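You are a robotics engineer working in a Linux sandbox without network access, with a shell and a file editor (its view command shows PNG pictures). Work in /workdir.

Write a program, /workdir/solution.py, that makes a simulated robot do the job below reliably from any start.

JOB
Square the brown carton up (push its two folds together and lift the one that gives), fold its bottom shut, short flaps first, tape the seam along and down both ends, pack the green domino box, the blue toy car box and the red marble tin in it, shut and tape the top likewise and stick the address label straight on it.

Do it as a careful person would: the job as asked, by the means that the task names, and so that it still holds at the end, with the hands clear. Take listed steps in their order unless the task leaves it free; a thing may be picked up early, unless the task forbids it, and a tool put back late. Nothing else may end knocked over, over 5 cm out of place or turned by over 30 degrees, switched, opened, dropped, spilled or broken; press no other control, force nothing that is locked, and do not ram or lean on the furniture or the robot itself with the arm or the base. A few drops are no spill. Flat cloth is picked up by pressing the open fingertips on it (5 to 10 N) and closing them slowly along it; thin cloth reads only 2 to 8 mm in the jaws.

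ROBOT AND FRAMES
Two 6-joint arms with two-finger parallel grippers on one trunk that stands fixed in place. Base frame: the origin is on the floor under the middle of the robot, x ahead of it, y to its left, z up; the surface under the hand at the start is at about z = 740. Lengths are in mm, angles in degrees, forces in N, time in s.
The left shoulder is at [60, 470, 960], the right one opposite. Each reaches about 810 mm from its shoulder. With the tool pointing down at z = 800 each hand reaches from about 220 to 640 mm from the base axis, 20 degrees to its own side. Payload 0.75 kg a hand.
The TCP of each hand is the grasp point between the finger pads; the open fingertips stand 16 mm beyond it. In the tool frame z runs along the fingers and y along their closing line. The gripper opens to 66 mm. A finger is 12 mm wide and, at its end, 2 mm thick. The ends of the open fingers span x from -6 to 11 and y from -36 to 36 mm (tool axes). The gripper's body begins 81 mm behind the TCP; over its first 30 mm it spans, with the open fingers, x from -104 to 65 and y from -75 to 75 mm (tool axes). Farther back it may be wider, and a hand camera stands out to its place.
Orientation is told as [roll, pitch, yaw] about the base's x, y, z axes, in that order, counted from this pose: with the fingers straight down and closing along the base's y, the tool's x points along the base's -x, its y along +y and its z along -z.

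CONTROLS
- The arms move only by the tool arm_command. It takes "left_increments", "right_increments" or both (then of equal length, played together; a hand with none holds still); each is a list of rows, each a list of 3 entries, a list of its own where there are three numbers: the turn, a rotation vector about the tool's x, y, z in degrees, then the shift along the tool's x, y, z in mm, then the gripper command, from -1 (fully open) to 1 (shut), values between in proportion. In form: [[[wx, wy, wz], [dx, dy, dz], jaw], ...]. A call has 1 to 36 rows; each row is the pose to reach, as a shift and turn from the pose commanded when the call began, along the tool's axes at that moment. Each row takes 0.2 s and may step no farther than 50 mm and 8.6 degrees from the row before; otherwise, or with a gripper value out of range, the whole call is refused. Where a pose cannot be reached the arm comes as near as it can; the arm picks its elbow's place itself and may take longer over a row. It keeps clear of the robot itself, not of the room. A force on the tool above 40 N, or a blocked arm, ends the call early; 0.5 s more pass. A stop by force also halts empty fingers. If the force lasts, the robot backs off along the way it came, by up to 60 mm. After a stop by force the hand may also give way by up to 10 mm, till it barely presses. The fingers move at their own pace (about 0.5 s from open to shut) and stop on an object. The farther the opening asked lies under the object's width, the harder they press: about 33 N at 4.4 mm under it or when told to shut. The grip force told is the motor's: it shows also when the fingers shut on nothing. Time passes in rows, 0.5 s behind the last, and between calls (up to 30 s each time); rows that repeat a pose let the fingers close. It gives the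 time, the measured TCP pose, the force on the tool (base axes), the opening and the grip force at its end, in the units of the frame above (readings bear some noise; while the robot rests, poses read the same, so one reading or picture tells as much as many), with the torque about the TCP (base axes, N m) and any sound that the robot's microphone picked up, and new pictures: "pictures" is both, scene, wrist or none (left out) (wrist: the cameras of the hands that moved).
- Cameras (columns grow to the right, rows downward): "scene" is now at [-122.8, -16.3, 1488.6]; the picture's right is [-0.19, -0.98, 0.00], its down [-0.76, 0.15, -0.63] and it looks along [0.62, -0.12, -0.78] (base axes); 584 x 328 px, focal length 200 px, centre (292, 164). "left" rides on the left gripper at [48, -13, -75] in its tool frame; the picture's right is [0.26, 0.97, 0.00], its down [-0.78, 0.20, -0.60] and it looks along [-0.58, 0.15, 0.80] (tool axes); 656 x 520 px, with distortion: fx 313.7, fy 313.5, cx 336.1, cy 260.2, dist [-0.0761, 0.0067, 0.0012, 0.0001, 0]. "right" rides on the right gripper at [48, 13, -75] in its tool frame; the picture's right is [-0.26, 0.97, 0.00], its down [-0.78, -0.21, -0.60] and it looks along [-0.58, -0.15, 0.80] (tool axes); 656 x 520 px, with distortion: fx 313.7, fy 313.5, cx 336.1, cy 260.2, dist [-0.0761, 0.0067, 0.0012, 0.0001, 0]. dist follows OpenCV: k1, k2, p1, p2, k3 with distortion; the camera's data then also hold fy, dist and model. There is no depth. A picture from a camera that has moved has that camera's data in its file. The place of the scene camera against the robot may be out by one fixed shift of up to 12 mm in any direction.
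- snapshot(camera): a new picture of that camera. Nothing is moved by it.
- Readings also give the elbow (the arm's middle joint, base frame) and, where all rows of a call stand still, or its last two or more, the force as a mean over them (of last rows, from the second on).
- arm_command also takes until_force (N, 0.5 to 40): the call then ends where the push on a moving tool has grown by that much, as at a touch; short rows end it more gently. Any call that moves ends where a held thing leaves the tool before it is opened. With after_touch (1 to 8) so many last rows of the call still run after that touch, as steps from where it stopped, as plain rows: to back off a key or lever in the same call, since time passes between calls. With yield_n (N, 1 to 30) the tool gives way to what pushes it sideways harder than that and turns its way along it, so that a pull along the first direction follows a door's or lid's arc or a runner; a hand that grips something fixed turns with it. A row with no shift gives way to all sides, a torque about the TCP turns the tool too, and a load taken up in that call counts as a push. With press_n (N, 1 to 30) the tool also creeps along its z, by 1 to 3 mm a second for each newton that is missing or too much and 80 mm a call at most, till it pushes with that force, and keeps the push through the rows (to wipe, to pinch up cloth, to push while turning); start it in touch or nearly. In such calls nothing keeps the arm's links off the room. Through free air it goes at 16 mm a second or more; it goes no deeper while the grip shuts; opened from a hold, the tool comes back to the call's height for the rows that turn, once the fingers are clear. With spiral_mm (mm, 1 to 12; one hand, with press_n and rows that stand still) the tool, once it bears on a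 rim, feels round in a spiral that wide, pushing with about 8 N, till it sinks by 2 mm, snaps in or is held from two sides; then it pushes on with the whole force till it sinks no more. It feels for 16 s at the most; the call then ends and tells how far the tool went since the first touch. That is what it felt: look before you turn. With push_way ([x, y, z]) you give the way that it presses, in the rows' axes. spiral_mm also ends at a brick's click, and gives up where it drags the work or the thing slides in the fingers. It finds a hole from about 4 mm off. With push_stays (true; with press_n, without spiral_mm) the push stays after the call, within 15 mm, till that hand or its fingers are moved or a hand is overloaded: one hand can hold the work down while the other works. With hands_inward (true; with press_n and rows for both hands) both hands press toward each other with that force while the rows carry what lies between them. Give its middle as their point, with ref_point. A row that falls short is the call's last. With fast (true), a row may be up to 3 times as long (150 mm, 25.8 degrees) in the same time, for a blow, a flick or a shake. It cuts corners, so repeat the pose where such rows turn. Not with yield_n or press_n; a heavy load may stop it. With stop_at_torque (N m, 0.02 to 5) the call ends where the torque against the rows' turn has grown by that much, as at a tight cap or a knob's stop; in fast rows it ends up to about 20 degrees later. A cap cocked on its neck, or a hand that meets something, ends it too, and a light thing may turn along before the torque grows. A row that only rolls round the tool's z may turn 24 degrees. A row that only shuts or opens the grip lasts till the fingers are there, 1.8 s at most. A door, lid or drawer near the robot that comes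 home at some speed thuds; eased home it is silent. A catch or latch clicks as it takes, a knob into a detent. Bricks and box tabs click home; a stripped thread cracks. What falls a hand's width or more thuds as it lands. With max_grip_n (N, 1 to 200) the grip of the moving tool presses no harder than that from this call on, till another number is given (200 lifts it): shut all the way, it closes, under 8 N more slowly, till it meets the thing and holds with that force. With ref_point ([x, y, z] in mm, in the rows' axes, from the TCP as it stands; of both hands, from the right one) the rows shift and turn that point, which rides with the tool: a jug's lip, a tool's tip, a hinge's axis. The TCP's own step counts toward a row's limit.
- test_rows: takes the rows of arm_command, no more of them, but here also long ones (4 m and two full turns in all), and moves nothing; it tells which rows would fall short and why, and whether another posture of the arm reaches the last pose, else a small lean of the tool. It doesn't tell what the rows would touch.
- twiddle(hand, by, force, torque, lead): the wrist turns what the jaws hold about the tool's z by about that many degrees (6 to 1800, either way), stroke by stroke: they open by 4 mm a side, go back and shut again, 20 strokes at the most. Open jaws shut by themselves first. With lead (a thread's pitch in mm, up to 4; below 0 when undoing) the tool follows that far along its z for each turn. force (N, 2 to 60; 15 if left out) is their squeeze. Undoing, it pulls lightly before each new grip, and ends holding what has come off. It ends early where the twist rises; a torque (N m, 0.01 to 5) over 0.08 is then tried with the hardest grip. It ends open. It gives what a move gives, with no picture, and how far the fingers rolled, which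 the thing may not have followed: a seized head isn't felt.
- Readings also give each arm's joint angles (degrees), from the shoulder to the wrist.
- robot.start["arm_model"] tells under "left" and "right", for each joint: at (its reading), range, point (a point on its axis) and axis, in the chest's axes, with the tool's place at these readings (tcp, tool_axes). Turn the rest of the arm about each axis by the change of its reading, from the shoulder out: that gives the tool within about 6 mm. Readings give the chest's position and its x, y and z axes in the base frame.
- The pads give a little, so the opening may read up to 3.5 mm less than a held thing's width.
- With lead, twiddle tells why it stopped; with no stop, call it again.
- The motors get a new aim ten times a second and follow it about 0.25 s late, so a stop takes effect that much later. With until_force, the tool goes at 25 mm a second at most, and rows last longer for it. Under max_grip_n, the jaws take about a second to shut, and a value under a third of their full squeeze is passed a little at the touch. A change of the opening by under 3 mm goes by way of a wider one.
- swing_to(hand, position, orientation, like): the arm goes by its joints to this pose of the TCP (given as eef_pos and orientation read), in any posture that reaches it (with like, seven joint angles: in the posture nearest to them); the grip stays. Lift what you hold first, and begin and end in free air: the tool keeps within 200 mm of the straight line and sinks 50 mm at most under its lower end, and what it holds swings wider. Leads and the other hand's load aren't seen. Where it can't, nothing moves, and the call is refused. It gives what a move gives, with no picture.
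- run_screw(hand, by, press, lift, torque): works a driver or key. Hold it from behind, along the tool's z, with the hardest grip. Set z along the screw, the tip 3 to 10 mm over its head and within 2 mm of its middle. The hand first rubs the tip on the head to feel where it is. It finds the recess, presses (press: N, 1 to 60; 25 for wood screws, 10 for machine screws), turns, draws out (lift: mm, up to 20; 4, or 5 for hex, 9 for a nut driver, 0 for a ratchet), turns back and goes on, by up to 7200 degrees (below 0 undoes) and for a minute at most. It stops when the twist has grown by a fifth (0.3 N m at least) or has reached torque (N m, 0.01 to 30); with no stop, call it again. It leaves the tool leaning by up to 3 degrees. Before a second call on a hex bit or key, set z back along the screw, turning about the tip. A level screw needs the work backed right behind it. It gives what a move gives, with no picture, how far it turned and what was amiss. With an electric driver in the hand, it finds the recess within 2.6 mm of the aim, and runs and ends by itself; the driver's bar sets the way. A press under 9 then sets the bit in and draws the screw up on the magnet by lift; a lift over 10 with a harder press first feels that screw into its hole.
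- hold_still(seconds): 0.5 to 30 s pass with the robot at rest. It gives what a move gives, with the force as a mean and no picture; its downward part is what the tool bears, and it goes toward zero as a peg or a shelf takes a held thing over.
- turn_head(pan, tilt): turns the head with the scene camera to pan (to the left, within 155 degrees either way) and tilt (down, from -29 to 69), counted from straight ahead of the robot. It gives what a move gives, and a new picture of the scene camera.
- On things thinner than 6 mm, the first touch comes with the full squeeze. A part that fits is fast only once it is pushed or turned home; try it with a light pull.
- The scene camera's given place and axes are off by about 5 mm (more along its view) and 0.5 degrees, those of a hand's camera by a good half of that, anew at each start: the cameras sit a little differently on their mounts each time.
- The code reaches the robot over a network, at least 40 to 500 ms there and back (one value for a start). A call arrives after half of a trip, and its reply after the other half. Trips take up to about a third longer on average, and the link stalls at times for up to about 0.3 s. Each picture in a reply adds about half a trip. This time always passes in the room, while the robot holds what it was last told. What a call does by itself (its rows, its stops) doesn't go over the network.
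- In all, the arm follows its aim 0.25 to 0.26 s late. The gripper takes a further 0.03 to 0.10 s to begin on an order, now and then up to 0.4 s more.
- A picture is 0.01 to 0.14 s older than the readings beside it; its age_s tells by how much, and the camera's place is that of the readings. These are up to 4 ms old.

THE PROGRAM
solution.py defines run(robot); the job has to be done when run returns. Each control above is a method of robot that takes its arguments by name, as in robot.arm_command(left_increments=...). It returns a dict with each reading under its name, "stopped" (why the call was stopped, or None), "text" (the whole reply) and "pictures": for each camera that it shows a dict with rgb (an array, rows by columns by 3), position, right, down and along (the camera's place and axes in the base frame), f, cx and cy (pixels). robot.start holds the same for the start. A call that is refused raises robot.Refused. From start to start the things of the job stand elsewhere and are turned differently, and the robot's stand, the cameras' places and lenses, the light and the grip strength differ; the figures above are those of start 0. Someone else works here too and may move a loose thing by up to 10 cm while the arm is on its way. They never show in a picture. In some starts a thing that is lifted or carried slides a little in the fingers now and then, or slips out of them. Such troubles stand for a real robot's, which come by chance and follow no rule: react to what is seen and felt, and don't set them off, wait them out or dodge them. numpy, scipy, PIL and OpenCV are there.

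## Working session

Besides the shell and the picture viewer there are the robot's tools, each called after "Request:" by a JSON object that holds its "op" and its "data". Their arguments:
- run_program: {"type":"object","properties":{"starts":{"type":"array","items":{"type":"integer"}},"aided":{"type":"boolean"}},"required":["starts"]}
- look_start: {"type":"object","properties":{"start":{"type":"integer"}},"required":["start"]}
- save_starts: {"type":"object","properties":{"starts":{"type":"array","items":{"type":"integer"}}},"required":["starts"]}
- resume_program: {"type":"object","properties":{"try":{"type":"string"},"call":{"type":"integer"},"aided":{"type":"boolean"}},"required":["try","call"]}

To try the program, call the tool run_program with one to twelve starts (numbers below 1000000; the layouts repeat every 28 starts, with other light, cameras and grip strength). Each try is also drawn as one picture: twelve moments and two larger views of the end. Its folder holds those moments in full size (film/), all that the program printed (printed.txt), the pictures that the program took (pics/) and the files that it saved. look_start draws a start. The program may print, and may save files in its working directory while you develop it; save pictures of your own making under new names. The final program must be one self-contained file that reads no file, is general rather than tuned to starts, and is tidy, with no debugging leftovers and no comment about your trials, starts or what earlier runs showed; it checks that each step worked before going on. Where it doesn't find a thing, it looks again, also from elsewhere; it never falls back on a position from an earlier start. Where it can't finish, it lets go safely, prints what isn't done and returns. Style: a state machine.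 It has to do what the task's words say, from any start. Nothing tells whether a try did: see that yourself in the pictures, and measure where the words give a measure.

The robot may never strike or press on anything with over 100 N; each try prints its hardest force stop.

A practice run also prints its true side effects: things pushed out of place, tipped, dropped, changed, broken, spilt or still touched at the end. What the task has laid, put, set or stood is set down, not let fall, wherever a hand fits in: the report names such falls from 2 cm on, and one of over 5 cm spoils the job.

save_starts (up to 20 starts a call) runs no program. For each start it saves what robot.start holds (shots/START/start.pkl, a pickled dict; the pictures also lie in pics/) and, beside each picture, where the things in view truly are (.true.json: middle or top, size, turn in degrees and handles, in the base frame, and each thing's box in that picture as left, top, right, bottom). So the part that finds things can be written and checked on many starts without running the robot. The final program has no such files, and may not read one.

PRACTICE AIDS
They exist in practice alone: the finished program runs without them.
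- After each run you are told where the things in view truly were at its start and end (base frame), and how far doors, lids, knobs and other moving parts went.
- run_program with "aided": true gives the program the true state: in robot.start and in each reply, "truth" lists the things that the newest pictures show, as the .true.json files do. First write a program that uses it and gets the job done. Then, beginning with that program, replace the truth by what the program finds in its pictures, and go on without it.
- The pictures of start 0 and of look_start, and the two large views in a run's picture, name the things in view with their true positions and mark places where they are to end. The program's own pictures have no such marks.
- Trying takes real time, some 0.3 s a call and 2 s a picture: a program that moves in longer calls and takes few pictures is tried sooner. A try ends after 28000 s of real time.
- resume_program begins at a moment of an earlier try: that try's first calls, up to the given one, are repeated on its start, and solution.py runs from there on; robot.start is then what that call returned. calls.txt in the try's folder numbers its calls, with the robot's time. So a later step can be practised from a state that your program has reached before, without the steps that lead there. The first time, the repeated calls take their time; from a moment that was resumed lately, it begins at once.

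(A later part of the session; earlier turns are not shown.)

Request:
{"op": "run_program", "data": {"starts": [147,148,149,150,151,152,153,154,155,156,157,158]}}

```text
start 147: the program ran to its end; ended at 1018 s after 475 calls; force stops 0; side effects: none; picture: runs/102_start147/film.png
truly, at the start (base frame, mm): brown carton middle [426.0, -65.0, 742.0], turned -90.0 degrees; green domino box middle [370.0, 183.0, 758.0], turned 28.0 degrees; brown carton inside top [381.0, -65.0, 828.0], turned -90.0 degrees; blue toy car box middle [471.0, 357.0, 760.0], turned -71.0 degrees; red marble tin middle [294.0, -446.0, 766.0], turned -81.0 degrees; address label middle [579.0, 170.0, 815.0], turned -119.0 degrees; brown carton back wall middle [425.0, -235.0, 752.0], turned to 178.0 degrees (shut 90.0, open 0.0); brown carton back bottom flap middle [332.0, -234.0, 752.0], turned to 0.0 degrees (shut 90.0, open 0.0); brown carton back top flap middle [519.0, -235.0, 752.0], turned to 0.0 degrees (shut 90.0, open 0.0); brown carton front bottom flap middle [332.0, -65.0, 742.0], turned to 0.0 degrees (shut 90.0, open 0.0); brown carton left wall middle [426.0, -30.0, 749.0], turned to 2.0 degrees (shut 90.0, open 0.0); brown carton front top flap middle [520.0, -65.0, 742.0], turned to 0.0 degrees (shut 90.0, open 0.0); brown carton left bottom flap middle [336.0, -29.0, 749.0], turned to 0.0 degrees (shut 90.0, open 0.0); brown carton left top flap middle [516.0, -30.0, 749.0], turned to 0.0 degrees (shut 90.0, open 0.0); red tape gun middle [521.0, -446.0, 769.0], turned -10.0 degrees; label feeder middle [607.0, 154.0, 777.0], turned -119.0 degrees
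truly, at the end (base frame, mm): brown carton middle [330.0, -142.0, 792.0], turned 139.0 degrees; address label middle [364.0, -97.0, 845.0], turned -131.0 degrees; red tape gun middle [535.0, -461.0, 769.0], turned -28.0 degrees; brown carton left top flap middle [445.0, -127.0, 838.0], turned to 91.5 degrees (shut 90.0, open 0.0); brown carton left wall middle [478.0, -155.0, 792.0], turned to 89.0 degrees (shut 90.0, open 0.0); brown carton front top flap middle [358.0, -109.0, 843.0], turned to 90.3 degrees (shut 90.0, open 0.0)
truly, parts that move: brown carton back wall turns from 90 (shut) to 0 (open) degrees: 178 at the start, 45 to 178 on the way, 91 at the end; brown carton back bottom flap turns from 90 (shut) to 0 (open) degrees: 0 at the start, 0 to 90.6 on the way, 90.1 at the end; brown carton back top flap turns from 90 (shut) to 0 (open) degrees: 0 at the start, -2.4 to 90.3 on the way, 90 at the end; brown carton front bottom flap turns from 90 (shut) to 0 (open) degrees: 0 at the start, 0 to 90.8 on the way, 90.3 at the end; brown carton left wall turns from 90 (shut) to 0 (open) degrees: 2 at the start, 2 to 135 on the way, 89 at the end; brown carton front top flap turns from 90 (shut) to 0 (open) degrees: 0 at the start, -0.8 to 90.4 on the way, 90.3 at the end; brown carton left bottom flap turns from 90 (shut) to 0 (open) degrees: 0 at the start, 0 to 153.6 on the way, 89.8 at the end; brown carton left top flap turns from 90 (shut) to 0 (open) degrees: 0 at the start, 0 to 165.5 on the way, 91.5 at the end

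start 148: the program ran to its end; ended at 1244 s after 505 calls; force stops 0; side effects: none; picture: runs/102_start148/film.png
truly, at the start (base frame, mm): brown carton middle [384.0, -123.0, 742.0], turned -91.0 degrees; green domino box middle [378.0, 278.0, 758.0], turned -40.0 degrees; brown carton inside top [339.0, -123.0, 828.0], turned -91.0 degrees; blue toy car box middle [327.0, 170.0, 760.0], turned -7.0 degrees; red marble tin middle [260.0, -470.0, 766.0], turned -90.0 degrees; address label middle [473.0, 140.0, 815.0], turned -90.0 degrees; brown carton back wall middle [382.0, -293.0, 752.0], turned to 178.0 degrees (shut 90.0, open 0.0); label feeder middle [506.0, 140.0, 777.0], turned -90.0 degrees; brown carton back top flap middle [476.0, -294.0, 752.0], turned to 0.0 degrees (shut 90.0, open 0.0); brown carton back bottom flap middle [289.0, -292.0, 752.0], turned to 0.0 degrees (shut 90.0, open 0.0); brown carton left bottom flap middle [294.0, -87.0, 749.0], turned to 0.0 degrees (shut 90.0, open 0.0); brown carton left wall middle [384.0, -88.0, 749.0], turned to 2.0 degrees (shut 90.0, open 0.0); brown carton front top flap middle [478.0, -124.0, 742.0], turned to 0.0 degrees (shut 90.0, open 0.0); brown carton front bottom flap middle [290.0, -123.0, 742.0], turned to 0.0 degrees (shut 90.0, open 0.0); brown carton left top flap middle [474.0, -89.0, 749.0], turned to 0.0 degrees (shut 90.0, open 0.0); red tape gun middle [419.0, -516.0, 769.0], turned 10.0 degrees
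truly, at the end (base frame, mm): brown carton middle [329.0, -144.0, 792.0], turned 139.0 degrees; address label middle [368.0, -95.0, 845.0], turned -130.0 degrees; red tape gun middle [422.0, -511.0, 769.0], turned 11.0 degrees; brown carton left top flap middle [444.0, -130.0, 839.0], turned to 90.0 degrees (shut 90.0, open 0.0); brown carton left wall middle [478.0, -157.0, 792.0], turned to 89.1 degrees (shut 90.0, open 0.0); brown carton front top flap middle [358.0, -112.0, 843.0], turned to 90.2 degrees (shut 90.0, open 0.0); label feeder middle [506.0, 140.0, 777.0], turned -90.0 degrees
truly, parts that move: brown carton back wall turns from 90 (shut) to 0 (open) degrees: 178 at the start, 45 to 178 on the way, 90.9 at the end; brown carton back top flap turns from 90 (shut) to 0 (open) degrees: 0 at the start, -1.9 to 90.3 on the way, 90 at the end; brown carton back bottom flap turns from 90 (shut) to 0 (open) degrees: 0 at the start, 0 to 90.8 on the way, 90 at the end; brown carton left bottom flap turns from 90 (shut) to 0 (open) degrees: 0 at the start, 0 to 160.9 on the way, 89.8 at the end; brown carton left wall turns from 90 (shut) to 0 (open) degrees: 2 at the start, 2 to 135 on the way, 89.1 at the end; brown carton front top flap turns from 90 (shut) to 0 (open) degrees: 0 at the start, -0.2 to 90.3 on the way, 90.2 at the end; brown carton front bottom flap turns from 90 (shut) to 0 (open) degrees: 0 at the start, 0 to 91.1 on the way, 90.2 at the end; brown carton left top flap turns from 90 (shut) to 0 (open) degrees: 0 at the start, 0 to 159.3 on the way, 90 at the end

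start 149: the program ran to its end; ended at 1103 s after 493 calls; force stops 0; side effects: none; picture: runs/102_start149/film.png
truly, at the start (base frame, mm): brown carton middle [447.0, -61.0, 742.0], turned -94.0 degrees; green domino box middle [351.0, 197.0, 758.0], turned -163.0 degrees; brown carton inside top [402.0, -58.0, 828.0], turned -94.0 degrees; blue toy car box middle [372.0, 326.0, 760.0], turned 128.0 degrees; red marble tin middle [360.0, -420.0, 766.0], turned -90.0 degrees; address label middle [573.0, 190.0, 815.0], turned -90.0 degrees; brown carton back bottom flap middle [342.0, -224.0, 752.0], turned to 0.0 degrees (shut 90.0, open 0.0); brown carton back wall middle [436.0, -230.0, 752.0], turned to 178.0 degrees (shut 90.0, open 0.0); brown carton left bottom flap middle [360.0, -20.0, 749.0], turned to 0.0 degrees (shut 90.0, open 0.0); brown carton front bottom flap middle [353.0, -54.0, 742.0], turned to 0.0 degrees (shut 90.0, open 0.0); brown carton back top flap middle [529.0, -236.0, 752.0], turned to 0.0 degrees (shut 90.0, open 0.0); brown carton left wall middle [449.0, -26.0, 749.0], turned to 2.0 degrees (shut 90.0, open 0.0); brown carton front top flap middle [541.0, -67.0, 742.0], turned to 0.0 degrees (shut 90.0, open 0.0); brown carton left top flap middle [539.0, -32.0, 749.0], turned to 0.0 degrees (shut 90.0, open 0.0); label feeder middle [606.0, 190.0, 777.0], turned -90.0 degrees; red tape gun middle [519.0, -466.0, 769.0], turned 10.0 degrees
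truly, at the end (base frame, mm): brown carton middle [327.0, -151.0, 792.0], turned 139.0 degrees; address label middle [363.0, -105.0, 845.0], turned -131.0 degrees; red tape gun middle [524.0, -468.0, 769.0], turned 13.0 degrees; brown carton left top flap middle [443.0, -137.0, 839.0], turned to 90.0 degrees (shut 90.0, open 0.0); brown carton left wall middle [475.0, -165.0, 792.0], turned to 89.4 degrees (shut 90.0, open 0.0); brown carton front top flap middle [356.0, -118.0, 843.0], turned to 90.3 degrees (shut 90.0, open 0.0); label feeder middle [606.0, 190.0, 777.0], turned -90.0 degrees
truly, parts that move: brown carton back bottom flap turns from 90 (shut) to 0 (open) degrees: 0 at the start, 0 to 90.6 on the way, 90 at the end; brown carton back wall turns from 90 (shut) to 0 (open) degrees: 178 at the start, 45 to 178 on the way, 90.6 at the end; brown carton left bottom flap turns from 90 (shut) to 0 (open) degrees: 0 at the start, 0 to 157.3 on the way, 89.8 at the end; brown carton front bottom flap turns from 90 (shut) to 0 (open) degrees: 0 at the start, 0 to 90.8 on the way, 90.3 at the end; brown carton back top flap turns from 90 (shut) to 0 (open) degrees: 0 at the start, -2.6 to 90.3 on the way, 90 at the end; brown carton left wall turns from 90 (shut) to 0 (open) degrees: 2 at the start, 2 to 135 on the way, 89.4 at the end; brown carton front top flap turns from 90 (shut) to 0 (open) degrees: 0 at the start, -0.5 to 90.3 on the way, 90.3 at the end; brown carton left top flap turns from 90 (shut) to 0 (open) degrees: 0 at the start, 0 to 158.4 on the way, 90 at the end

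start 150: the program ran to its end; ended at 1166 s after 479 calls; force stops 0; side effects: none; picture: runs/102_start150/film.png
truly, at the start (base frame, mm): brown carton middle [450.0, -21.0, 742.0], turned -95.0 degrees; green domino box middle [392.0, 210.0, 758.0], turned 27.0 degrees; brown carton inside top [406.0, -18.0, 828.0], turned -95.0 degrees; blue toy car box middle [395.0, 387.0, 760.0], turned -131.0 degrees; red marble tin middle [406.0, -409.0, 766.0], turned -88.0 degrees; address label middle [605.0, 184.0, 815.0], turned -65.0 degrees; brown carton back bottom flap middle [343.0, -183.0, 752.0], turned to 0.0 degrees (shut 90.0, open 0.0); brown carton back wall middle [437.0, -191.0, 752.0], turned to 178.0 degrees (shut 90.0, open 0.0); brown carton front bottom flap middle [356.0, -14.0, 742.0], turned to 0.0 degrees (shut 90.0, open 0.0); brown carton left bottom flap middle [363.0, 21.0, 749.0], turned to 0.0 degrees (shut 90.0, open 0.0); brown carton left wall middle [453.0, 14.0, 749.0], turned to 2.0 degrees (shut 90.0, open 0.0); brown carton back top flap middle [530.0, -198.0, 752.0], turned to 0.0 degrees (shut 90.0, open 0.0); label feeder middle [635.0, 198.0, 777.0], turned -65.0 degrees; brown carton front top flap middle [544.0, -29.0, 742.0], turned to 0.0 degrees (shut 90.0, open 0.0); brown carton left top flap middle [542.0, 7.0, 749.0], turned to 0.0 degrees (shut 90.0, open 0.0)
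truly, at the end (base frame, mm): brown carton middle [329.0, -150.0, 792.0], turned 138.0 degrees; address label middle [366.0, -103.0, 845.0], turned -130.0 degrees; red tape gun middle [635.0, -415.0, 769.0], turned 16.0 degrees; brown carton left top flap middle [444.0, -138.0, 838.0], turned to 91.1 degrees (shut 90.0, open 0.0); brown carton left wall middle [477.0, -166.0, 792.0], turned to 89.0 degrees (shut 90.0, open 0.0); brown carton front top flap middle [358.0, -118.0, 843.0], turned to 90.2 degrees (shut 90.0, open 0.0); label feeder middle [635.0, 198.0, 777.0], turned -65.0 degrees
truly, parts that move: brown carton back bottom flap turns from 90 (shut) to 0 (open) degrees: 0 at the start, 0 to 90.7 on the way, 90 at the end; brown carton back wall turns from 90 (shut) to 0 (open) degrees: 178 at the start, 45 to 178 on the way, 91 at the end; brown carton front bottom flap turns from 90 (shut) to 0 (open) degrees: 0 at the start, 0 to 90.9 on the way, 90.3 at the end; brown carton left bottom flap turns from 90 (shut) to 0 (open) degrees: 0 at the start, 0 to 156.6 on the way, 89.8 at the end; brown carton left wall turns from 90 (shut) to 0 (open) degrees: 2 at the start, 2 to 135 on the way, 89 at the end; brown carton back top flap turns from 90 (shut) to 0 (open) degrees: 0 at the start, -2.6 to 90.3 on the way, 90.1 at the end; brown carton front top flap turns from 90 (shut) to 0 (open) degrees: 0 at the start, -0.2 to 90.3 on the way, 90.2 at the end; brown carton left top flap turns from 90 (shut) to 0 (open) degrees: 0 at the start, 0 to 159.6 on the way, 91.1 at the end

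start 151: the program ran to its end; ended at 1123 s after 493 calls; force stops 0; side effects: none; picture: runs/102_start151/film.png
truly, at the start (base frame, mm): brown carton middle [475.0, -65.0, 742.0], turned -98.0 degrees; green domino box middle [436.0, 138.0, 758.0], turned -165.0 degrees; brown carton inside top [431.0, -59.0, 828.0], turned -98.0 degrees; blue toy car box middle [494.0, 324.0, 760.0], turned -104.0 degrees; red marble tin middle [336.0, -406.0, 766.0], turned -92.0 degrees; address label middle [598.0, 230.0, 815.0], turned -113.0 degrees; brown carton back bottom flap middle [358.0, -220.0, 752.0], turned to 0.0 degrees (shut 90.0, open 0.0); brown carton front bottom flap middle [383.0, -52.0, 742.0], turned to 0.0 degrees (shut 90.0, open 0.0); brown carton back wall middle [451.0, -233.0, 752.0], turned to 178.0 degrees (shut 90.0, open 0.0); brown carton left bottom flap middle [392.0, -17.0, 749.0], turned to 0.0 degrees (shut 90.0, open 0.0); brown carton left wall middle [480.0, -31.0, 749.0], turned to 2.0 degrees (shut 90.0, open 0.0); label feeder middle [629.0, 217.0, 777.0], turned -113.0 degrees; brown carton back top flap middle [543.0, -247.0, 752.0], turned to 0.0 degrees (shut 90.0, open 0.0); brown carton front top flap middle [568.0, -79.0, 742.0], turned to 0.0 degrees (shut 90.0, open 0.0); brown carton left top flap middle [569.0, -44.0, 749.0], turned to 0.0 degrees (shut 90.0, open 0.0)
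truly, at the end (base frame, mm): brown carton middle [334.0, -148.0, 792.0], turned 139.0 degrees; address label middle [370.0, -102.0, 845.0], turned -132.0 degrees; red tape gun middle [574.0, -497.0, 769.0], turned 8.0 degrees; brown carton left top flap middle [449.0, -135.0, 839.0], turned to 90.0 degrees (shut 90.0, open 0.0); brown carton left wall middle [482.0, -163.0, 792.0], turned to 89.5 degrees (shut 90.0, open 0.0); label feeder middle [629.0, 217.0, 777.0], turned -113.0 degrees; brown carton front top flap middle [362.0, -115.0, 843.0], turned to 90.2 degrees (shut 90.0, open 0.0)
truly, parts that move: brown carton back bottom flap turns from 90 (shut) to 0 (open) degrees: 0 at the start, 0 to 90.7 on the way, 90 at the end; brown carton front bottom flap turns from 90 (shut) to 0 (open) degrees: 0 at the start, 0 to 90.9 on the way, 90 at the end; brown carton back wall turns from 90 (shut) to 0 (open) degrees: 178 at the start, 45 to 178 on the way, 90.5 at the end; brown carton left bottom flap turns from 90 (shut) to 0 (open) degrees: 0 at the start, 0 to 155 on the way, 89.8 at the end; brown carton left wall turns from 90 (shut) to 0 (open) degrees: 2 at the start, 2 to 135 on the way, 89.5 at the end; brown carton back top flap turns from 90 (shut) to 0 (open) degrees: 0 at the start, -2.6 to 90.3 on the way, 90 at the end; brown carton front top flap turns from 90 (shut) to 0 (open) degrees: 0 at the start, -0.1 to 90.3 on the way, 90.2 at the end; brown carton left top flap turns from 90 (shut) to 0 (open) degrees: 0 at the start, 0 to 158.8 on the way, 90 at the end

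start 152: the program ran to its end; ended at 1072 s after 503 calls; force stops 0; side effects: none; picture: runs/102_start152/film.png
truly, at the start (base frame, mm): brown carton middle [470.0, -27.0, 742.0], turned -74.0 degrees; green domino box middle [436.0, 154.0, 758.0], turned -171.0 degrees; brown carton inside top [427.0, -40.0, 828.0], turned -74.0 degrees; blue toy car box middle [429.0, 312.0, 760.0], turned -133.0 degrees; red marble tin middle [387.0, -405.0, 766.0], turned -72.0 degrees; address label middle [672.0, 203.0, 815.0], turned -75.0 degrees; brown carton front bottom flap middle [380.0, -53.0, 742.0], turned to 0.0 degrees (shut 90.0, open 0.0); brown carton left bottom flap middle [374.0, -19.0, 749.0], turned to 0.0 degrees (shut 90.0, open 0.0); brown carton back bottom flap middle [428.0, -217.0, 752.0], turned to 0.0 degrees (shut 90.0, open 0.0); brown carton left wall middle [460.0, 7.0, 749.0], turned to 2.0 degrees (shut 90.0, open 0.0); brown carton back wall middle [518.0, -190.0, 752.0], turned to 178.0 degrees (shut 90.0, open 0.0); brown carton left top flap middle [547.0, 32.0, 749.0], turned to 0.0 degrees (shut 90.0, open 0.0); brown carton front top flap middle [560.0, -1.0, 742.0], turned to 0.0 degrees (shut 90.0, open 0.0); brown carton back top flap middle [608.0, -164.0, 752.0], turned to 0.0 degrees (shut 90.0, open 0.0)
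truly, at the end (base frame, mm): brown carton middle [357.0, -143.0, 792.0], turned 139.0 degrees; address label middle [394.0, -96.0, 845.0], turned -131.0 degrees; red tape gun middle [592.0, -486.0, 769.0], turned 29.0 degrees; brown carton left top flap middle [473.0, -128.0, 839.0], turned to 89.9 degrees (shut 90.0, open 0.0); brown carton left wall middle [506.0, -156.0, 792.0], turned to 90.2 degrees (shut 90.0, open 0.0); brown carton front top flap middle [385.0, -110.0, 843.0], turned to 90.2 degrees (shut 90.0, open 0.0)
truly, parts that move: brown carton front bottom flap turns from 90 (shut) to 0 (open) degrees: 0 at the start, 0 to 90.8 on the way, 90.3 at the end; brown carton left bottom flap turns from 90 (shut) to 0 (open) degrees: 0 at the start, 0 to 149.3 on the way, 89.8 at the end; brown carton back bottom flap turns from 90 (shut) to 0 (open) degrees: 0 at the start, 0 to 90.7 on the way, 90 at the end; brown carton left wall turns from 90 (shut) to 0 (open) degrees: 2 at the start, 2 to 135 on the way, 90.2 at the end; brown carton back wall turns from 90 (shut) to 0 (open) degrees: 178 at the start, 45 to 178 on the way, 89.8 at the end; brown carton left top flap turns from 90 (shut) to 0 (open) degrees: 0 at the start, 0 to 156.8 on the way, 89.9 at the end; brown carton front top flap turns from 90 (shut) to 0 (open) degrees: 0 at the start, -1.1 to 90.3 on the way, 90.2 at the end; brown carton back top flap turns from 90 (shut) to 0 (open) degrees: 0 at the start, -4.2 to 90.3 on the way, 90 at the end

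start 153: the program ran to its end; ended at 1157 s after 539 calls; force stops 0; side effects: none; picture: runs/102_start153/film.png
truly, at the start (base frame, mm): brown carton middle [403.0, -53.0, 742.0], turned -91.0 degrees; green domino box middle [320.0, 163.0, 758.0], turned -16.0 degrees; brown carton inside top [359.0, -52.0, 828.0], turned -91.0 degrees; blue toy car box middle [394.0, 300.0, 760.0], turned -134.0 degrees; red marble tin middle [368.0, -395.0, 766.0], turned -118.0 degrees; address label middle [534.0, 209.0, 815.0], turned -61.0 degrees; brown carton back wall middle [400.0, -222.0, 752.0], turned to 178.0 degrees (shut 90.0, open 0.0); brown carton back bottom flap middle [306.0, -221.0, 752.0], turned to 0.0 degrees (shut 90.0, open 0.0); brown carton back top flap middle [494.0, -224.0, 752.0], turned to 0.0 degrees (shut 90.0, open 0.0); label feeder middle [562.0, 225.0, 777.0], turned -61.0 degrees; brown carton front bottom flap middle [309.0, -51.0, 742.0], turned to 0.0 degrees (shut 90.0, open 0.0); brown carton left wall middle [404.0, -17.0, 749.0], turned to 2.0 degrees (shut 90.0, open 0.0); brown carton left bottom flap middle [314.0, -16.0, 749.0], turned to 0.0 degrees (shut 90.0, open 0.0); brown carton front top flap middle [497.0, -54.0, 742.0], turned to 0.0 degrees (shut 90.0, open 0.0); brown carton left top flap middle [494.0, -19.0, 749.0], turned to 0.0 degrees (shut 90.0, open 0.0); leaflet middle [735.0, -102.0, 873.0], turned -87.0 degrees
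truly, at the end (base frame, mm): brown carton middle [330.0, -143.0, 792.0], turned 140.0 degrees; address label middle [366.0, -95.0, 845.0], turned -129.0 degrees; red tape gun middle [440.0, -516.0, 769.0], turned 15.0 degrees; label feeder middle [562.0, 225.0, 777.0], turned -61.0 degrees; brown carton left top flap middle [446.0, -127.0, 839.0], turned to 90.5 degrees (shut 90.0, open 0.0); brown carton left wall middle [479.0, -155.0, 792.0], turned to 89.5 degrees (shut 90.0, open 0.0); brown carton front top flap middle [358.0, -110.0, 843.0], turned to 90.2 degrees (shut 90.0, open 0.0)
truly, parts that move: brown carton back wall turns from 90 (shut) to 0 (open) degrees: 178 at the start, 45 to 178 on the way, 90.5 at the end; brown carton back bottom flap turns from 90 (shut) to 0 (open) degrees: 0 at the start, 0 to 90.9 on the way, 90 at the end; brown carton back top flap turns from 90 (shut) to 0 (open) degrees: 0 at the start, -3.1 to 90.3 on the way, 90.1 at the end; brown carton front bottom flap turns from 90 (shut) to 0 (open) degrees: 0 at the start, 0 to 91 on the way, 90.3 at the end; brown carton left wall turns from 90 (shut) to 0 (open) degrees: 2 at the start, 2 to 135 on the way, 89.5 at the end; brown carton left bottom flap turns from 90 (shut) to 0 (open) degrees: 0 at the start, 0 to 152.8 on the way, 89.8 at the end; brown carton front top flap turns from 90 (shut) to 0 (open) degrees: 0 at the start, 0 to 90.4 on the way, 90.2 at the end; brown carton left top flap turns from 90 (shut) to 0 (open) degrees: 0 at the start, 0 to 160 on the way, 90.5 at the end

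start 154: the program ran to its end; ended at 1125 s after 524 calls; force stops 0; side effects: none; picture: runs/102_start154/film.png
truly, at the start (base frame, mm): brown carton middle [490.0, -50.0, 742.0], turned -94.0 degrees; green domino box middle [483.0, 123.0, 758.0], turned -5.0 degrees; brown carton inside top [445.0, -47.0, 828.0], turned -94.0 degrees; blue toy car box middle [452.0, 300.0, 760.0], turned 124.0 degrees; red marble tin middle [332.0, -470.0, 766.0], turned 20.0 degrees; address label middle [622.0, 224.0, 815.0], turned -73.0 degrees; brown carton left bottom flap middle [403.0, -8.0, 749.0], turned to 0.0 degrees (shut 90.0, open 0.0); brown carton front bottom flap middle [396.0, -43.0, 742.0], turned to 0.0 degrees (shut 90.0, open 0.0); brown carton left wall middle [492.0, -15.0, 749.0], turned to 2.0 degrees (shut 90.0, open 0.0); brown carton back bottom flap middle [384.0, -212.0, 752.0], turned to 0.0 degrees (shut 90.0, open 0.0); brown carton left top flap middle [582.0, -21.0, 749.0], turned to 0.0 degrees (shut 90.0, open 0.0); brown carton back wall middle [478.0, -219.0, 752.0], turned to 178.0 degrees (shut 90.0, open 0.0); brown carton front top flap middle [583.0, -57.0, 742.0], turned to 0.0 degrees (shut 90.0, open 0.0); label feeder middle [653.0, 234.0, 777.0], turned -73.0 degrees
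truly, at the end (base frame, mm): brown carton middle [346.0, -145.0, 792.0], turned 140.0 degrees; address label middle [380.0, -101.0, 845.0], turned -130.0 degrees; red tape gun middle [594.0, -440.0, 769.0], turned 16.0 degrees; brown carton left top flap middle [462.0, -130.0, 839.0], turned to 90.0 degrees (shut 90.0, open 0.0); brown carton left wall middle [495.0, -158.0, 792.0], turned to 89.9 degrees (shut 90.0, open 0.0); brown carton front top flap middle [374.0, -112.0, 843.0], turned to 90.2 degrees (shut 90.0, open 0.0); label feeder middle [653.0, 234.0, 777.0], turned -73.0 degrees
truly, parts that move: brown carton left bottom flap turns from 90 (shut) to 0 (open) degrees: 0 at the start, 0 to 153.8 on the way, 89.8 at the end; brown carton front bottom flap turns from 90 (shut) to 0 (open) degrees: 0 at the start, 0 to 90.7 on the way, 90.2 at the end; brown carton left wall turns from 90 (shut) to 0 (open) degrees: 2 at the start, 2 to 135 on the way, 89.9 at the end; brown carton back bottom flap turns from 90 (shut) to 0 (open) degrees: 0 at the start, 0 to 90.6 on the way, 90.1 at the end; brown carton left top flap turns from 90 (shut) to 0 (open) degrees: 0 at the start, 0 to 158.3 on the way, 90 at the end; brown carton back wall turns from 90 (shut) to 0 (open) degrees: 178 at the start, 45 to 178 on the way, 90.1 at the end; brown carton front top flap turns from 90 (shut) to 0 (open) degrees: 0 at the start, -1.2 to 90.3 on the way, 90.2 at the end; brown carton back top flap turns from 90 (shut) to 0 (open) degrees: 0 at the start, -3.1 to 90.3 on the way, 90 at the end

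start 155: the program ran to its end; ended at 1184 s after 518 calls; force stops 0; side effects: none; picture: runs/102_start155/film.png
truly, at the start (base frame, mm): brown carton middle [505.0, -45.0, 742.0], turned -90.0 degrees; green domino box middle [483.0, 185.0, 758.0], turned -8.0 degrees; brown carton inside top [460.0, -45.0, 828.0], turned -90.0 degrees; blue toy car box middle [543.0, 305.0, 760.0], turned 71.0 degrees; red marble tin middle [410.0, -420.0, 766.0], turned -90.0 degrees; address label middle [623.0, 190.0, 815.0], turned -90.0 degrees; brown carton left bottom flap middle [415.0, -10.0, 749.0], turned to 0.0 degrees (shut 90.0, open 0.0); brown carton front bottom flap middle [411.0, -45.0, 742.0], turned to 0.0 degrees (shut 90.0, open 0.0); brown carton back bottom flap middle [411.0, -215.0, 752.0], turned to 0.0 degrees (shut 90.0, open 0.0); brown carton left wall middle [505.0, -10.0, 749.0], turned to 2.0 degrees (shut 90.0, open 0.0); brown carton back wall middle [505.0, -215.0, 752.0], turned to 178.0 degrees (shut 90.0, open 0.0); brown carton left top flap middle [595.0, -10.0, 749.0], turned to 0.0 degrees (shut 90.0, open 0.0); label feeder middle [656.0, 190.0, 777.0], turned -90.0 degrees; brown carton front top flap middle [599.0, -45.0, 742.0], turned to 0.0 degrees (shut 90.0, open 0.0)
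truly, at the end (base frame, mm): brown carton middle [349.0, -143.0, 792.0], turned 139.0 degrees; address label middle [383.0, -98.0, 845.0], turned -131.0 degrees; red tape gun middle [577.0, -462.0, 769.0], turned 12.0 degrees; brown carton left top flap middle [464.0, -128.0, 838.0], turned to 91.7 degrees (shut 90.0, open 0.0); brown carton left wall middle [497.0, -155.0, 792.0], turned to 88.9 degrees (shut 90.0, open 0.0); brown carton front top flap middle [377.0, -110.0, 843.0], turned to 90.2 degrees (shut 90.0, open 0.0)
truly, parts that move: brown carton left bottom flap turns from 90 (shut) to 0 (open) degrees: 0 at the start, 0 to 158.2 on the way, 89.8 at the end; brown carton front bottom flap turns from 90 (shut) to 0 (open) degrees: 0 at the start, 0 to 90.8 on the way, 90.3 at the end; brown carton back bottom flap turns from 90 (shut) to 0 (open) degrees: 0 at the start, 0 to 90.7 on the way, 90 at the end; brown carton left wall turns from 90 (shut) to 0 (open) degrees: 2 at the start, 2 to 135 on the way, 88.9 at the end; brown carton back wall turns from 90 (shut) to 0 (open) degrees: 178 at the start, 45 to 178 on the way, 91.1 at the end; brown carton left top flap turns from 90 (shut) to 0 (open) degrees: 0 at the start, 0 to 161.6 on the way, 91.7 at the end; brown carton front top flap turns from 90 (shut) to 0 (open) degrees: 0 at the start, -1 to 90.4 on the way, 90.2 at the end; brown carton back top flap turns from 90 (shut) to 0 (open) degrees: 0 at the start, -3.6 to 90.3 on the way, 90 at the end
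pack: stopped in row 1 (right hand): the held thing left the tool; the commanded pose is now the measured one

start 156: the program ran to its end; ended at 1136 s after 536 calls; force stops 0; side effects: none; picture: runs/102_start156/film.png
truly, at the start (base frame, mm): brown carton middle [505.0, -45.0, 742.0], turned -90.0 degrees; green domino box middle [483.0, 148.0, 758.0], turned -149.0 degrees; brown carton inside top [460.0, -45.0, 828.0], turned -90.0 degrees; blue toy car box middle [445.0, 292.0, 760.0], turned 25.0 degrees; red marble tin middle [356.0, -436.0, 766.0], turned 28.0 degrees; address label middle [623.0, 190.0, 815.0], turned -90.0 degrees; brown carton back bottom flap middle [411.0, -215.0, 752.0], turned to 0.0 degrees (shut 90.0, open 0.0); brown carton front bottom flap middle [411.0, -45.0, 742.0], turned to 0.0 degrees (shut 90.0, open 0.0); brown carton left bottom flap middle [415.0, -10.0, 749.0], turned to 0.0 degrees (shut 90.0, open 0.0); brown carton back wall middle [505.0, -215.0, 752.0], turned to 178.0 degrees (shut 90.0, open 0.0); brown carton left wall middle [505.0, -10.0, 749.0], turned to 2.0 degrees (shut 90.0, open 0.0); brown carton back top flap middle [599.0, -215.0, 752.0], turned to 0.0 degrees (shut 90.0, open 0.0); brown carton front top flap middle [599.0, -45.0, 742.0], turned to 0.0 degrees (shut 90.0, open 0.0); brown carton left top flap middle [595.0, -10.0, 749.0], turned to 0.0 degrees (shut 90.0, open 0.0); label feeder middle [656.0, 190.0, 777.0], turned -90.0 degrees; red tape gun middle [569.0, -466.0, 769.0], turned 10.0 degrees
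truly, at the end (base frame, mm): brown carton middle [350.0, -145.0, 792.0], turned 139.0 degrees; address label middle [386.0, -99.0, 845.0], turned -130.0 degrees; red tape gun middle [572.0, -466.0, 769.0], turned 10.0 degrees; brown carton left top flap middle [467.0, -131.0, 837.0], turned to 92.7 degrees (shut 90.0, open 0.0); brown carton left wall middle [500.0, -160.0, 792.0], turned to 90.1 degrees (shut 90.0, open 0.0); brown carton front top flap middle [379.0, -112.0, 843.0], turned to 90.2 degrees (shut 90.0, open 0.0)
truly, parts that move: brown carton back bottom flap turns from 90 (shut) to 0 (open) degrees: 0 at the start, 0 to 90.6 on the way, 90 at the end; brown carton front bottom flap turns from 90 (shut) to 0 (open) degrees: 0 at the start, 0 to 90.7 on the way, 90.2 at the end; brown carton left bottom flap turns from 90 (shut) to 0 (open) degrees: 0 at the start, 0 to 147.8 on the way, 89.8 at the end; brown carton back wall turns from 90 (shut) to 0 (open) degrees: 178 at the start, 45 to 178 on the way, 89.9 at the end; brown carton left wall turns from 90 (shut) to 0 (open) degrees: 2 at the start, 2 to 135 on the way, 90.1 at the end; brown carton back top flap turns from 90 (shut) to 0 (open) degrees: 0 at the start, -3.9 to 90.3 on the way, 90 at the end; brown carton front top flap turns from 90 (shut) to 0 (open) degrees: 0 at the start, -0.8 to 90.6 on the way, 90.2 at the end; brown carton left top flap turns from 90 (shut) to 0 (open) degrees: 0 at the start, 0 to 159.1 on the way, 92.7 at the end

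start 157: the program ran to its end; ended at 1164 s after 506 calls; force stops 0; side effects: none; picture: runs/102_start157/film.png
truly, at the start (base frame, mm): brown carton middle [455.0, -45.0, 742.0], turned -90.0 degrees; green domino box middle [387.0, 144.0, 758.0], turned -4.0 degrees; brown carton inside top [410.0, -45.0, 828.0], turned -90.0 degrees; blue toy car box middle [458.0, 235.0, 760.0], turned -162.0 degrees; red marble tin middle [307.0, -471.0, 766.0], turned 158.0 degrees; address label middle [573.0, 190.0, 815.0], turned -90.0 degrees; brown carton back bottom flap middle [361.0, -215.0, 752.0], turned to 0.0 degrees (shut 90.0, open 0.0); brown carton front bottom flap middle [361.0, -45.0, 742.0], turned to 0.0 degrees (shut 90.0, open 0.0); brown carton left bottom flap middle [365.0, -10.0, 749.0], turned to 0.0 degrees (shut 90.0, open 0.0); brown carton back wall middle [455.0, -215.0, 752.0], turned to 178.0 degrees (shut 90.0, open 0.0); brown carton left wall middle [455.0, -10.0, 749.0], turned to 2.0 degrees (shut 90.0, open 0.0); brown carton back top flap middle [549.0, -215.0, 752.0], turned to 0.0 degrees (shut 90.0, open 0.0); brown carton left top flap middle [545.0, -10.0, 749.0], turned to 0.0 degrees (shut 90.0, open 0.0); brown carton front top flap middle [549.0, -45.0, 742.0], turned to 0.0 degrees (shut 90.0, open 0.0)
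truly, at the end (base frame, mm): brown carton middle [338.0, -141.0, 792.0], turned 139.0 degrees; address label middle [375.0, -94.0, 845.0], turned -130.0 degrees; red tape gun middle [523.0, -457.0, 769.0], turned 16.0 degrees; brown carton left top flap middle [455.0, -126.0, 839.0], turned to 89.9 degrees (shut 90.0, open 0.0); brown carton left wall middle [487.0, -154.0, 792.0], turned to 90.0 degrees (shut 90.0, open 0.0); brown carton front top flap middle [366.0, -108.0, 843.0], turned to 90.2 degrees (shut 90.0, open 0.0); label feeder middle [606.0, 190.0, 777.0], turned -90.0 degrees
truly, parts that move: brown carton back bottom flap turns from 90 (shut) to 0 (open) degrees: 0 at the start, 0 to 90.5 on the way, 90 at the end; brown carton front bottom flap turns from 90 (shut) to 0 (open) degrees: 0 at the start, 0 to 90.6 on the way, 90.2 at the end; brown carton left bottom flap turns from 90 (shut) to 0 (open) degrees: 0 at the start, 0 to 151.4 on the way, 89.8 at the end; brown carton back wall turns from 90 (shut) to 0 (open) degrees: 178 at the start, 45 to 178 on the way, 90 at the end; brown carton left wall turns from 90 (shut) to 0 (open) degrees: 2 at the start, 2 to 135 on the way, 90 at the end; brown carton back top flap turns from 90 (shut) to 0 (open) degrees: 0 at the start, -2.6 to 90.3 on the way, 90 at the end; brown carton left top flap turns from 90 (shut) to 0 (open) degrees: 0 at the start, 0 to 157.4 on the way, 89.9 at the end; brown carton front top flap turns from 90 (shut) to 0 (open) degrees: 0 at the start, -0.2 to 90.3 on the way, 90.2 at the end

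start 158: the program ran to its end; ended at 1275 s after 596 calls; force stops 0; side effects: none; picture: runs/102_start158/film.png
truly, at the start (base frame, mm): brown carton middle [505.0, -45.0, 742.0], turned -90.0 degrees; green domino box middle [450.0, 150.0, 758.0], turned -3.0 degrees; brown carton inside top [460.0, -45.0, 828.0], turned -90.0 degrees; blue toy car box middle [414.0, 320.0, 760.0], turned 101.0 degrees; red marble tin middle [410.0, -420.0, 766.0], turned -90.0 degrees; address label middle [623.0, 190.0, 815.0], turned -90.0 degrees; brown carton left bottom flap middle [415.0, -10.0, 749.0], turned to 0.0 degrees (shut 90.0, open 0.0); brown carton front bottom flap middle [411.0, -45.0, 742.0], turned to 0.0 degrees (shut 90.0, open 0.0); brown carton back bottom flap middle [411.0, -215.0, 752.0], turned to 0.0 degrees (shut 90.0, open 0.0); brown carton left wall middle [505.0, -10.0, 749.0], turned to 2.0 degrees (shut 90.0, open 0.0); label feeder middle [656.0, 190.0, 777.0], turned -90.0 degrees; brown carton left top flap middle [595.0, -10.0, 749.0], turned to 0.0 degrees (shut 90.0, open 0.0); brown carton back wall middle [505.0, -215.0, 752.0], turned to 178.0 degrees (shut 90.0, open 0.0); brown carton front top flap middle [599.0, -45.0, 742.0], turned to 0.0 degrees (shut 90.0, open 0.0)
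truly, at the end (base frame, mm): brown carton middle [357.0, -142.0, 792.0], turned 139.0 degrees; address label middle [392.0, -97.0, 845.0], turned -131.0 degrees; red tape gun middle [586.0, -465.0, 769.0], turned 10.0 degrees; brown carton left top flap middle [473.0, -128.0, 837.0], turned to 93.4 degrees (shut 90.0, open 0.0); brown carton left wall middle [505.0, -157.0, 792.0], turned to 89.7 degrees (shut 90.0, open 0.0); brown carton front top flap middle [385.0, -110.0, 843.0], turned to 90.2 degrees (shut 90.0, open 0.0)
truly, parts that move: brown carton left bottom flap turns from 90 (shut) to 0 (open) degrees: 0 at the start, 0 to 172 on the way, 89.8 at the end; brown carton front bottom flap turns from 90 (shut) to 0 (open) degrees: 0 at the start, 0 to 91.4 on the way, 90.3 at the end; brown carton back bottom flap turns from 90 (shut) to 0 (open) degrees: 0 at the start, 0 to 91.2 on the way, 90 at the end; brown carton left wall turns from 90 (shut) to 0 (open) degrees: 2 at the start, 2 to 135 on the way, 89.7 at the end; brown carton left top flap turns from 90 (shut) to 0 (open) degrees: 0 at the start, 0 to 164.5 on the way, 93.4 at the end; brown carton back wall turns from 90 (shut) to 0 (open) degrees: 178 at the start, 45 to 178 on the way, 90.3 at the end; brown carton front top flap turns from 90 (shut) to 0 (open) degrees: 0 at the start, -0.9 to 90.5 on the way, 90.2 at the end; brown carton back top flap turns from 90 (shut) to 0 (open) degrees: 0 at the start, -2.5 to 90.4 on the way, 90 at the end
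```

```bash
cd /workdir && cat tools/fv.py | head -40; for s in $(seq 147 158); do echo "$s: $(cat runs/102_start$s/printed.txt | tr '\n' '|' | cut -c1-200)"; done; python3 tools/fv.py 102 147 148 149 150 151 152 && cp view/a.png view/b.png && python3 tools/fv.py 102 153 154 155 156 157 158
```

```text
"""fv.py RUN [all] [starts]: the pictures of the checks in a run of the plain file"""
import glob,json,os,sys,numpy as np,cv2
from PIL import Image
run=sys.argv[1]; every='all' in sys.argv or 'packed' in sys.argv; starts=[a for a in sys.argv[2:] if a.isdigit()] or sorted((d.split('start')[-1] for d in glob.glob('/workdir/runs/%s_start*'%run)),key=int)
rows=[]
for s in starts:
    P=[]
    for f in sorted(glob.glob('/workdir/runs/%s_start%s/pics/*_right.json'%(run,s)),key=lambda f:int(os.path.basename(f).split('_')[0])):
        d=json.load(open(f)); n=int(os.path.basename(f).split('_')[0]); x,y,z=d['position']; a=d['along']
        if n<150: continue
        k='near' if x<260 and y>-70 and a[2]>-.8 else 'far' if x>470 and -340<y<-170 and a[2]>-.8 else 'down' if a[2]<-.93 and y>-200 and 280<x<460 and z>1040 else None
        if k: P.append((k+('' if k=='down' else 'B' if z>1040 else 'T'),n,f[:-4]+'png',d))
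    last=lambda k,before=1e9:([p for p in P if p[0]==k and p[1]<before] or [None])[-1]
    firstT=min([p[1] for p in P if p[0]=='nearT'] or [1e9])
    D=[p for p in P if p[0]=='down' and p[1]<firstT]; packed=[q for p,q in zip(D,D[1:]) if q[1]-p[1]<24]
    'v' in sys.argv and print(s,*['%s%d'%(p[0],p[1]) for p in P])
    ims=[]
    if 'packed' in sys.argv: P=[(('x',)+packed[-1][1:])]
    for p in ([p for p in P if p[0]!='down'] if every else [last('nearB'),last('farB'),(packed or [None])[-1],last('nearT'),last('farT'),last('down')]):
        im=np.zeros((520,656,3),np.uint8) if p is None else np.array(Image.open(p[2]).convert('RGB'))
        im=(255*(im/max(np.percentile(im,99),60)).clip(0,1)**.8).astype(np.uint8)
        c=im[0:400,128:528].copy() if not every else im[0:420,88:568].copy()
        ims.append(cv2.putText(c,'%s %s%d'%(s,*p[:2]) if p else s,(5,28),0,.9,(255,255,255),2))
    rows+=ims
cols=4 if every else 6; sc=.55 if 'packed' in sys.argv else .75 if every else .58
rows+=[0*rows[0]]*(-len(rows)%cols)
W=np.vstack([np.hstack(rows[i:i+cols]) for i in range(0,len(rows),cols)])
Image.fromarray(cv2.resize(W,None,fx=sc,fy=sc,interpolation=cv2.INTER_AREA)).save('/workdir/view/a.png')
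147: 
148: 
149: 
150: 
151: 
152: 
153: 
154: 
155: pack: stopped in row 1 (right hand): the held thing left the tool; the commanded pose is now the measured one|
156: 
157: 
158: 
```

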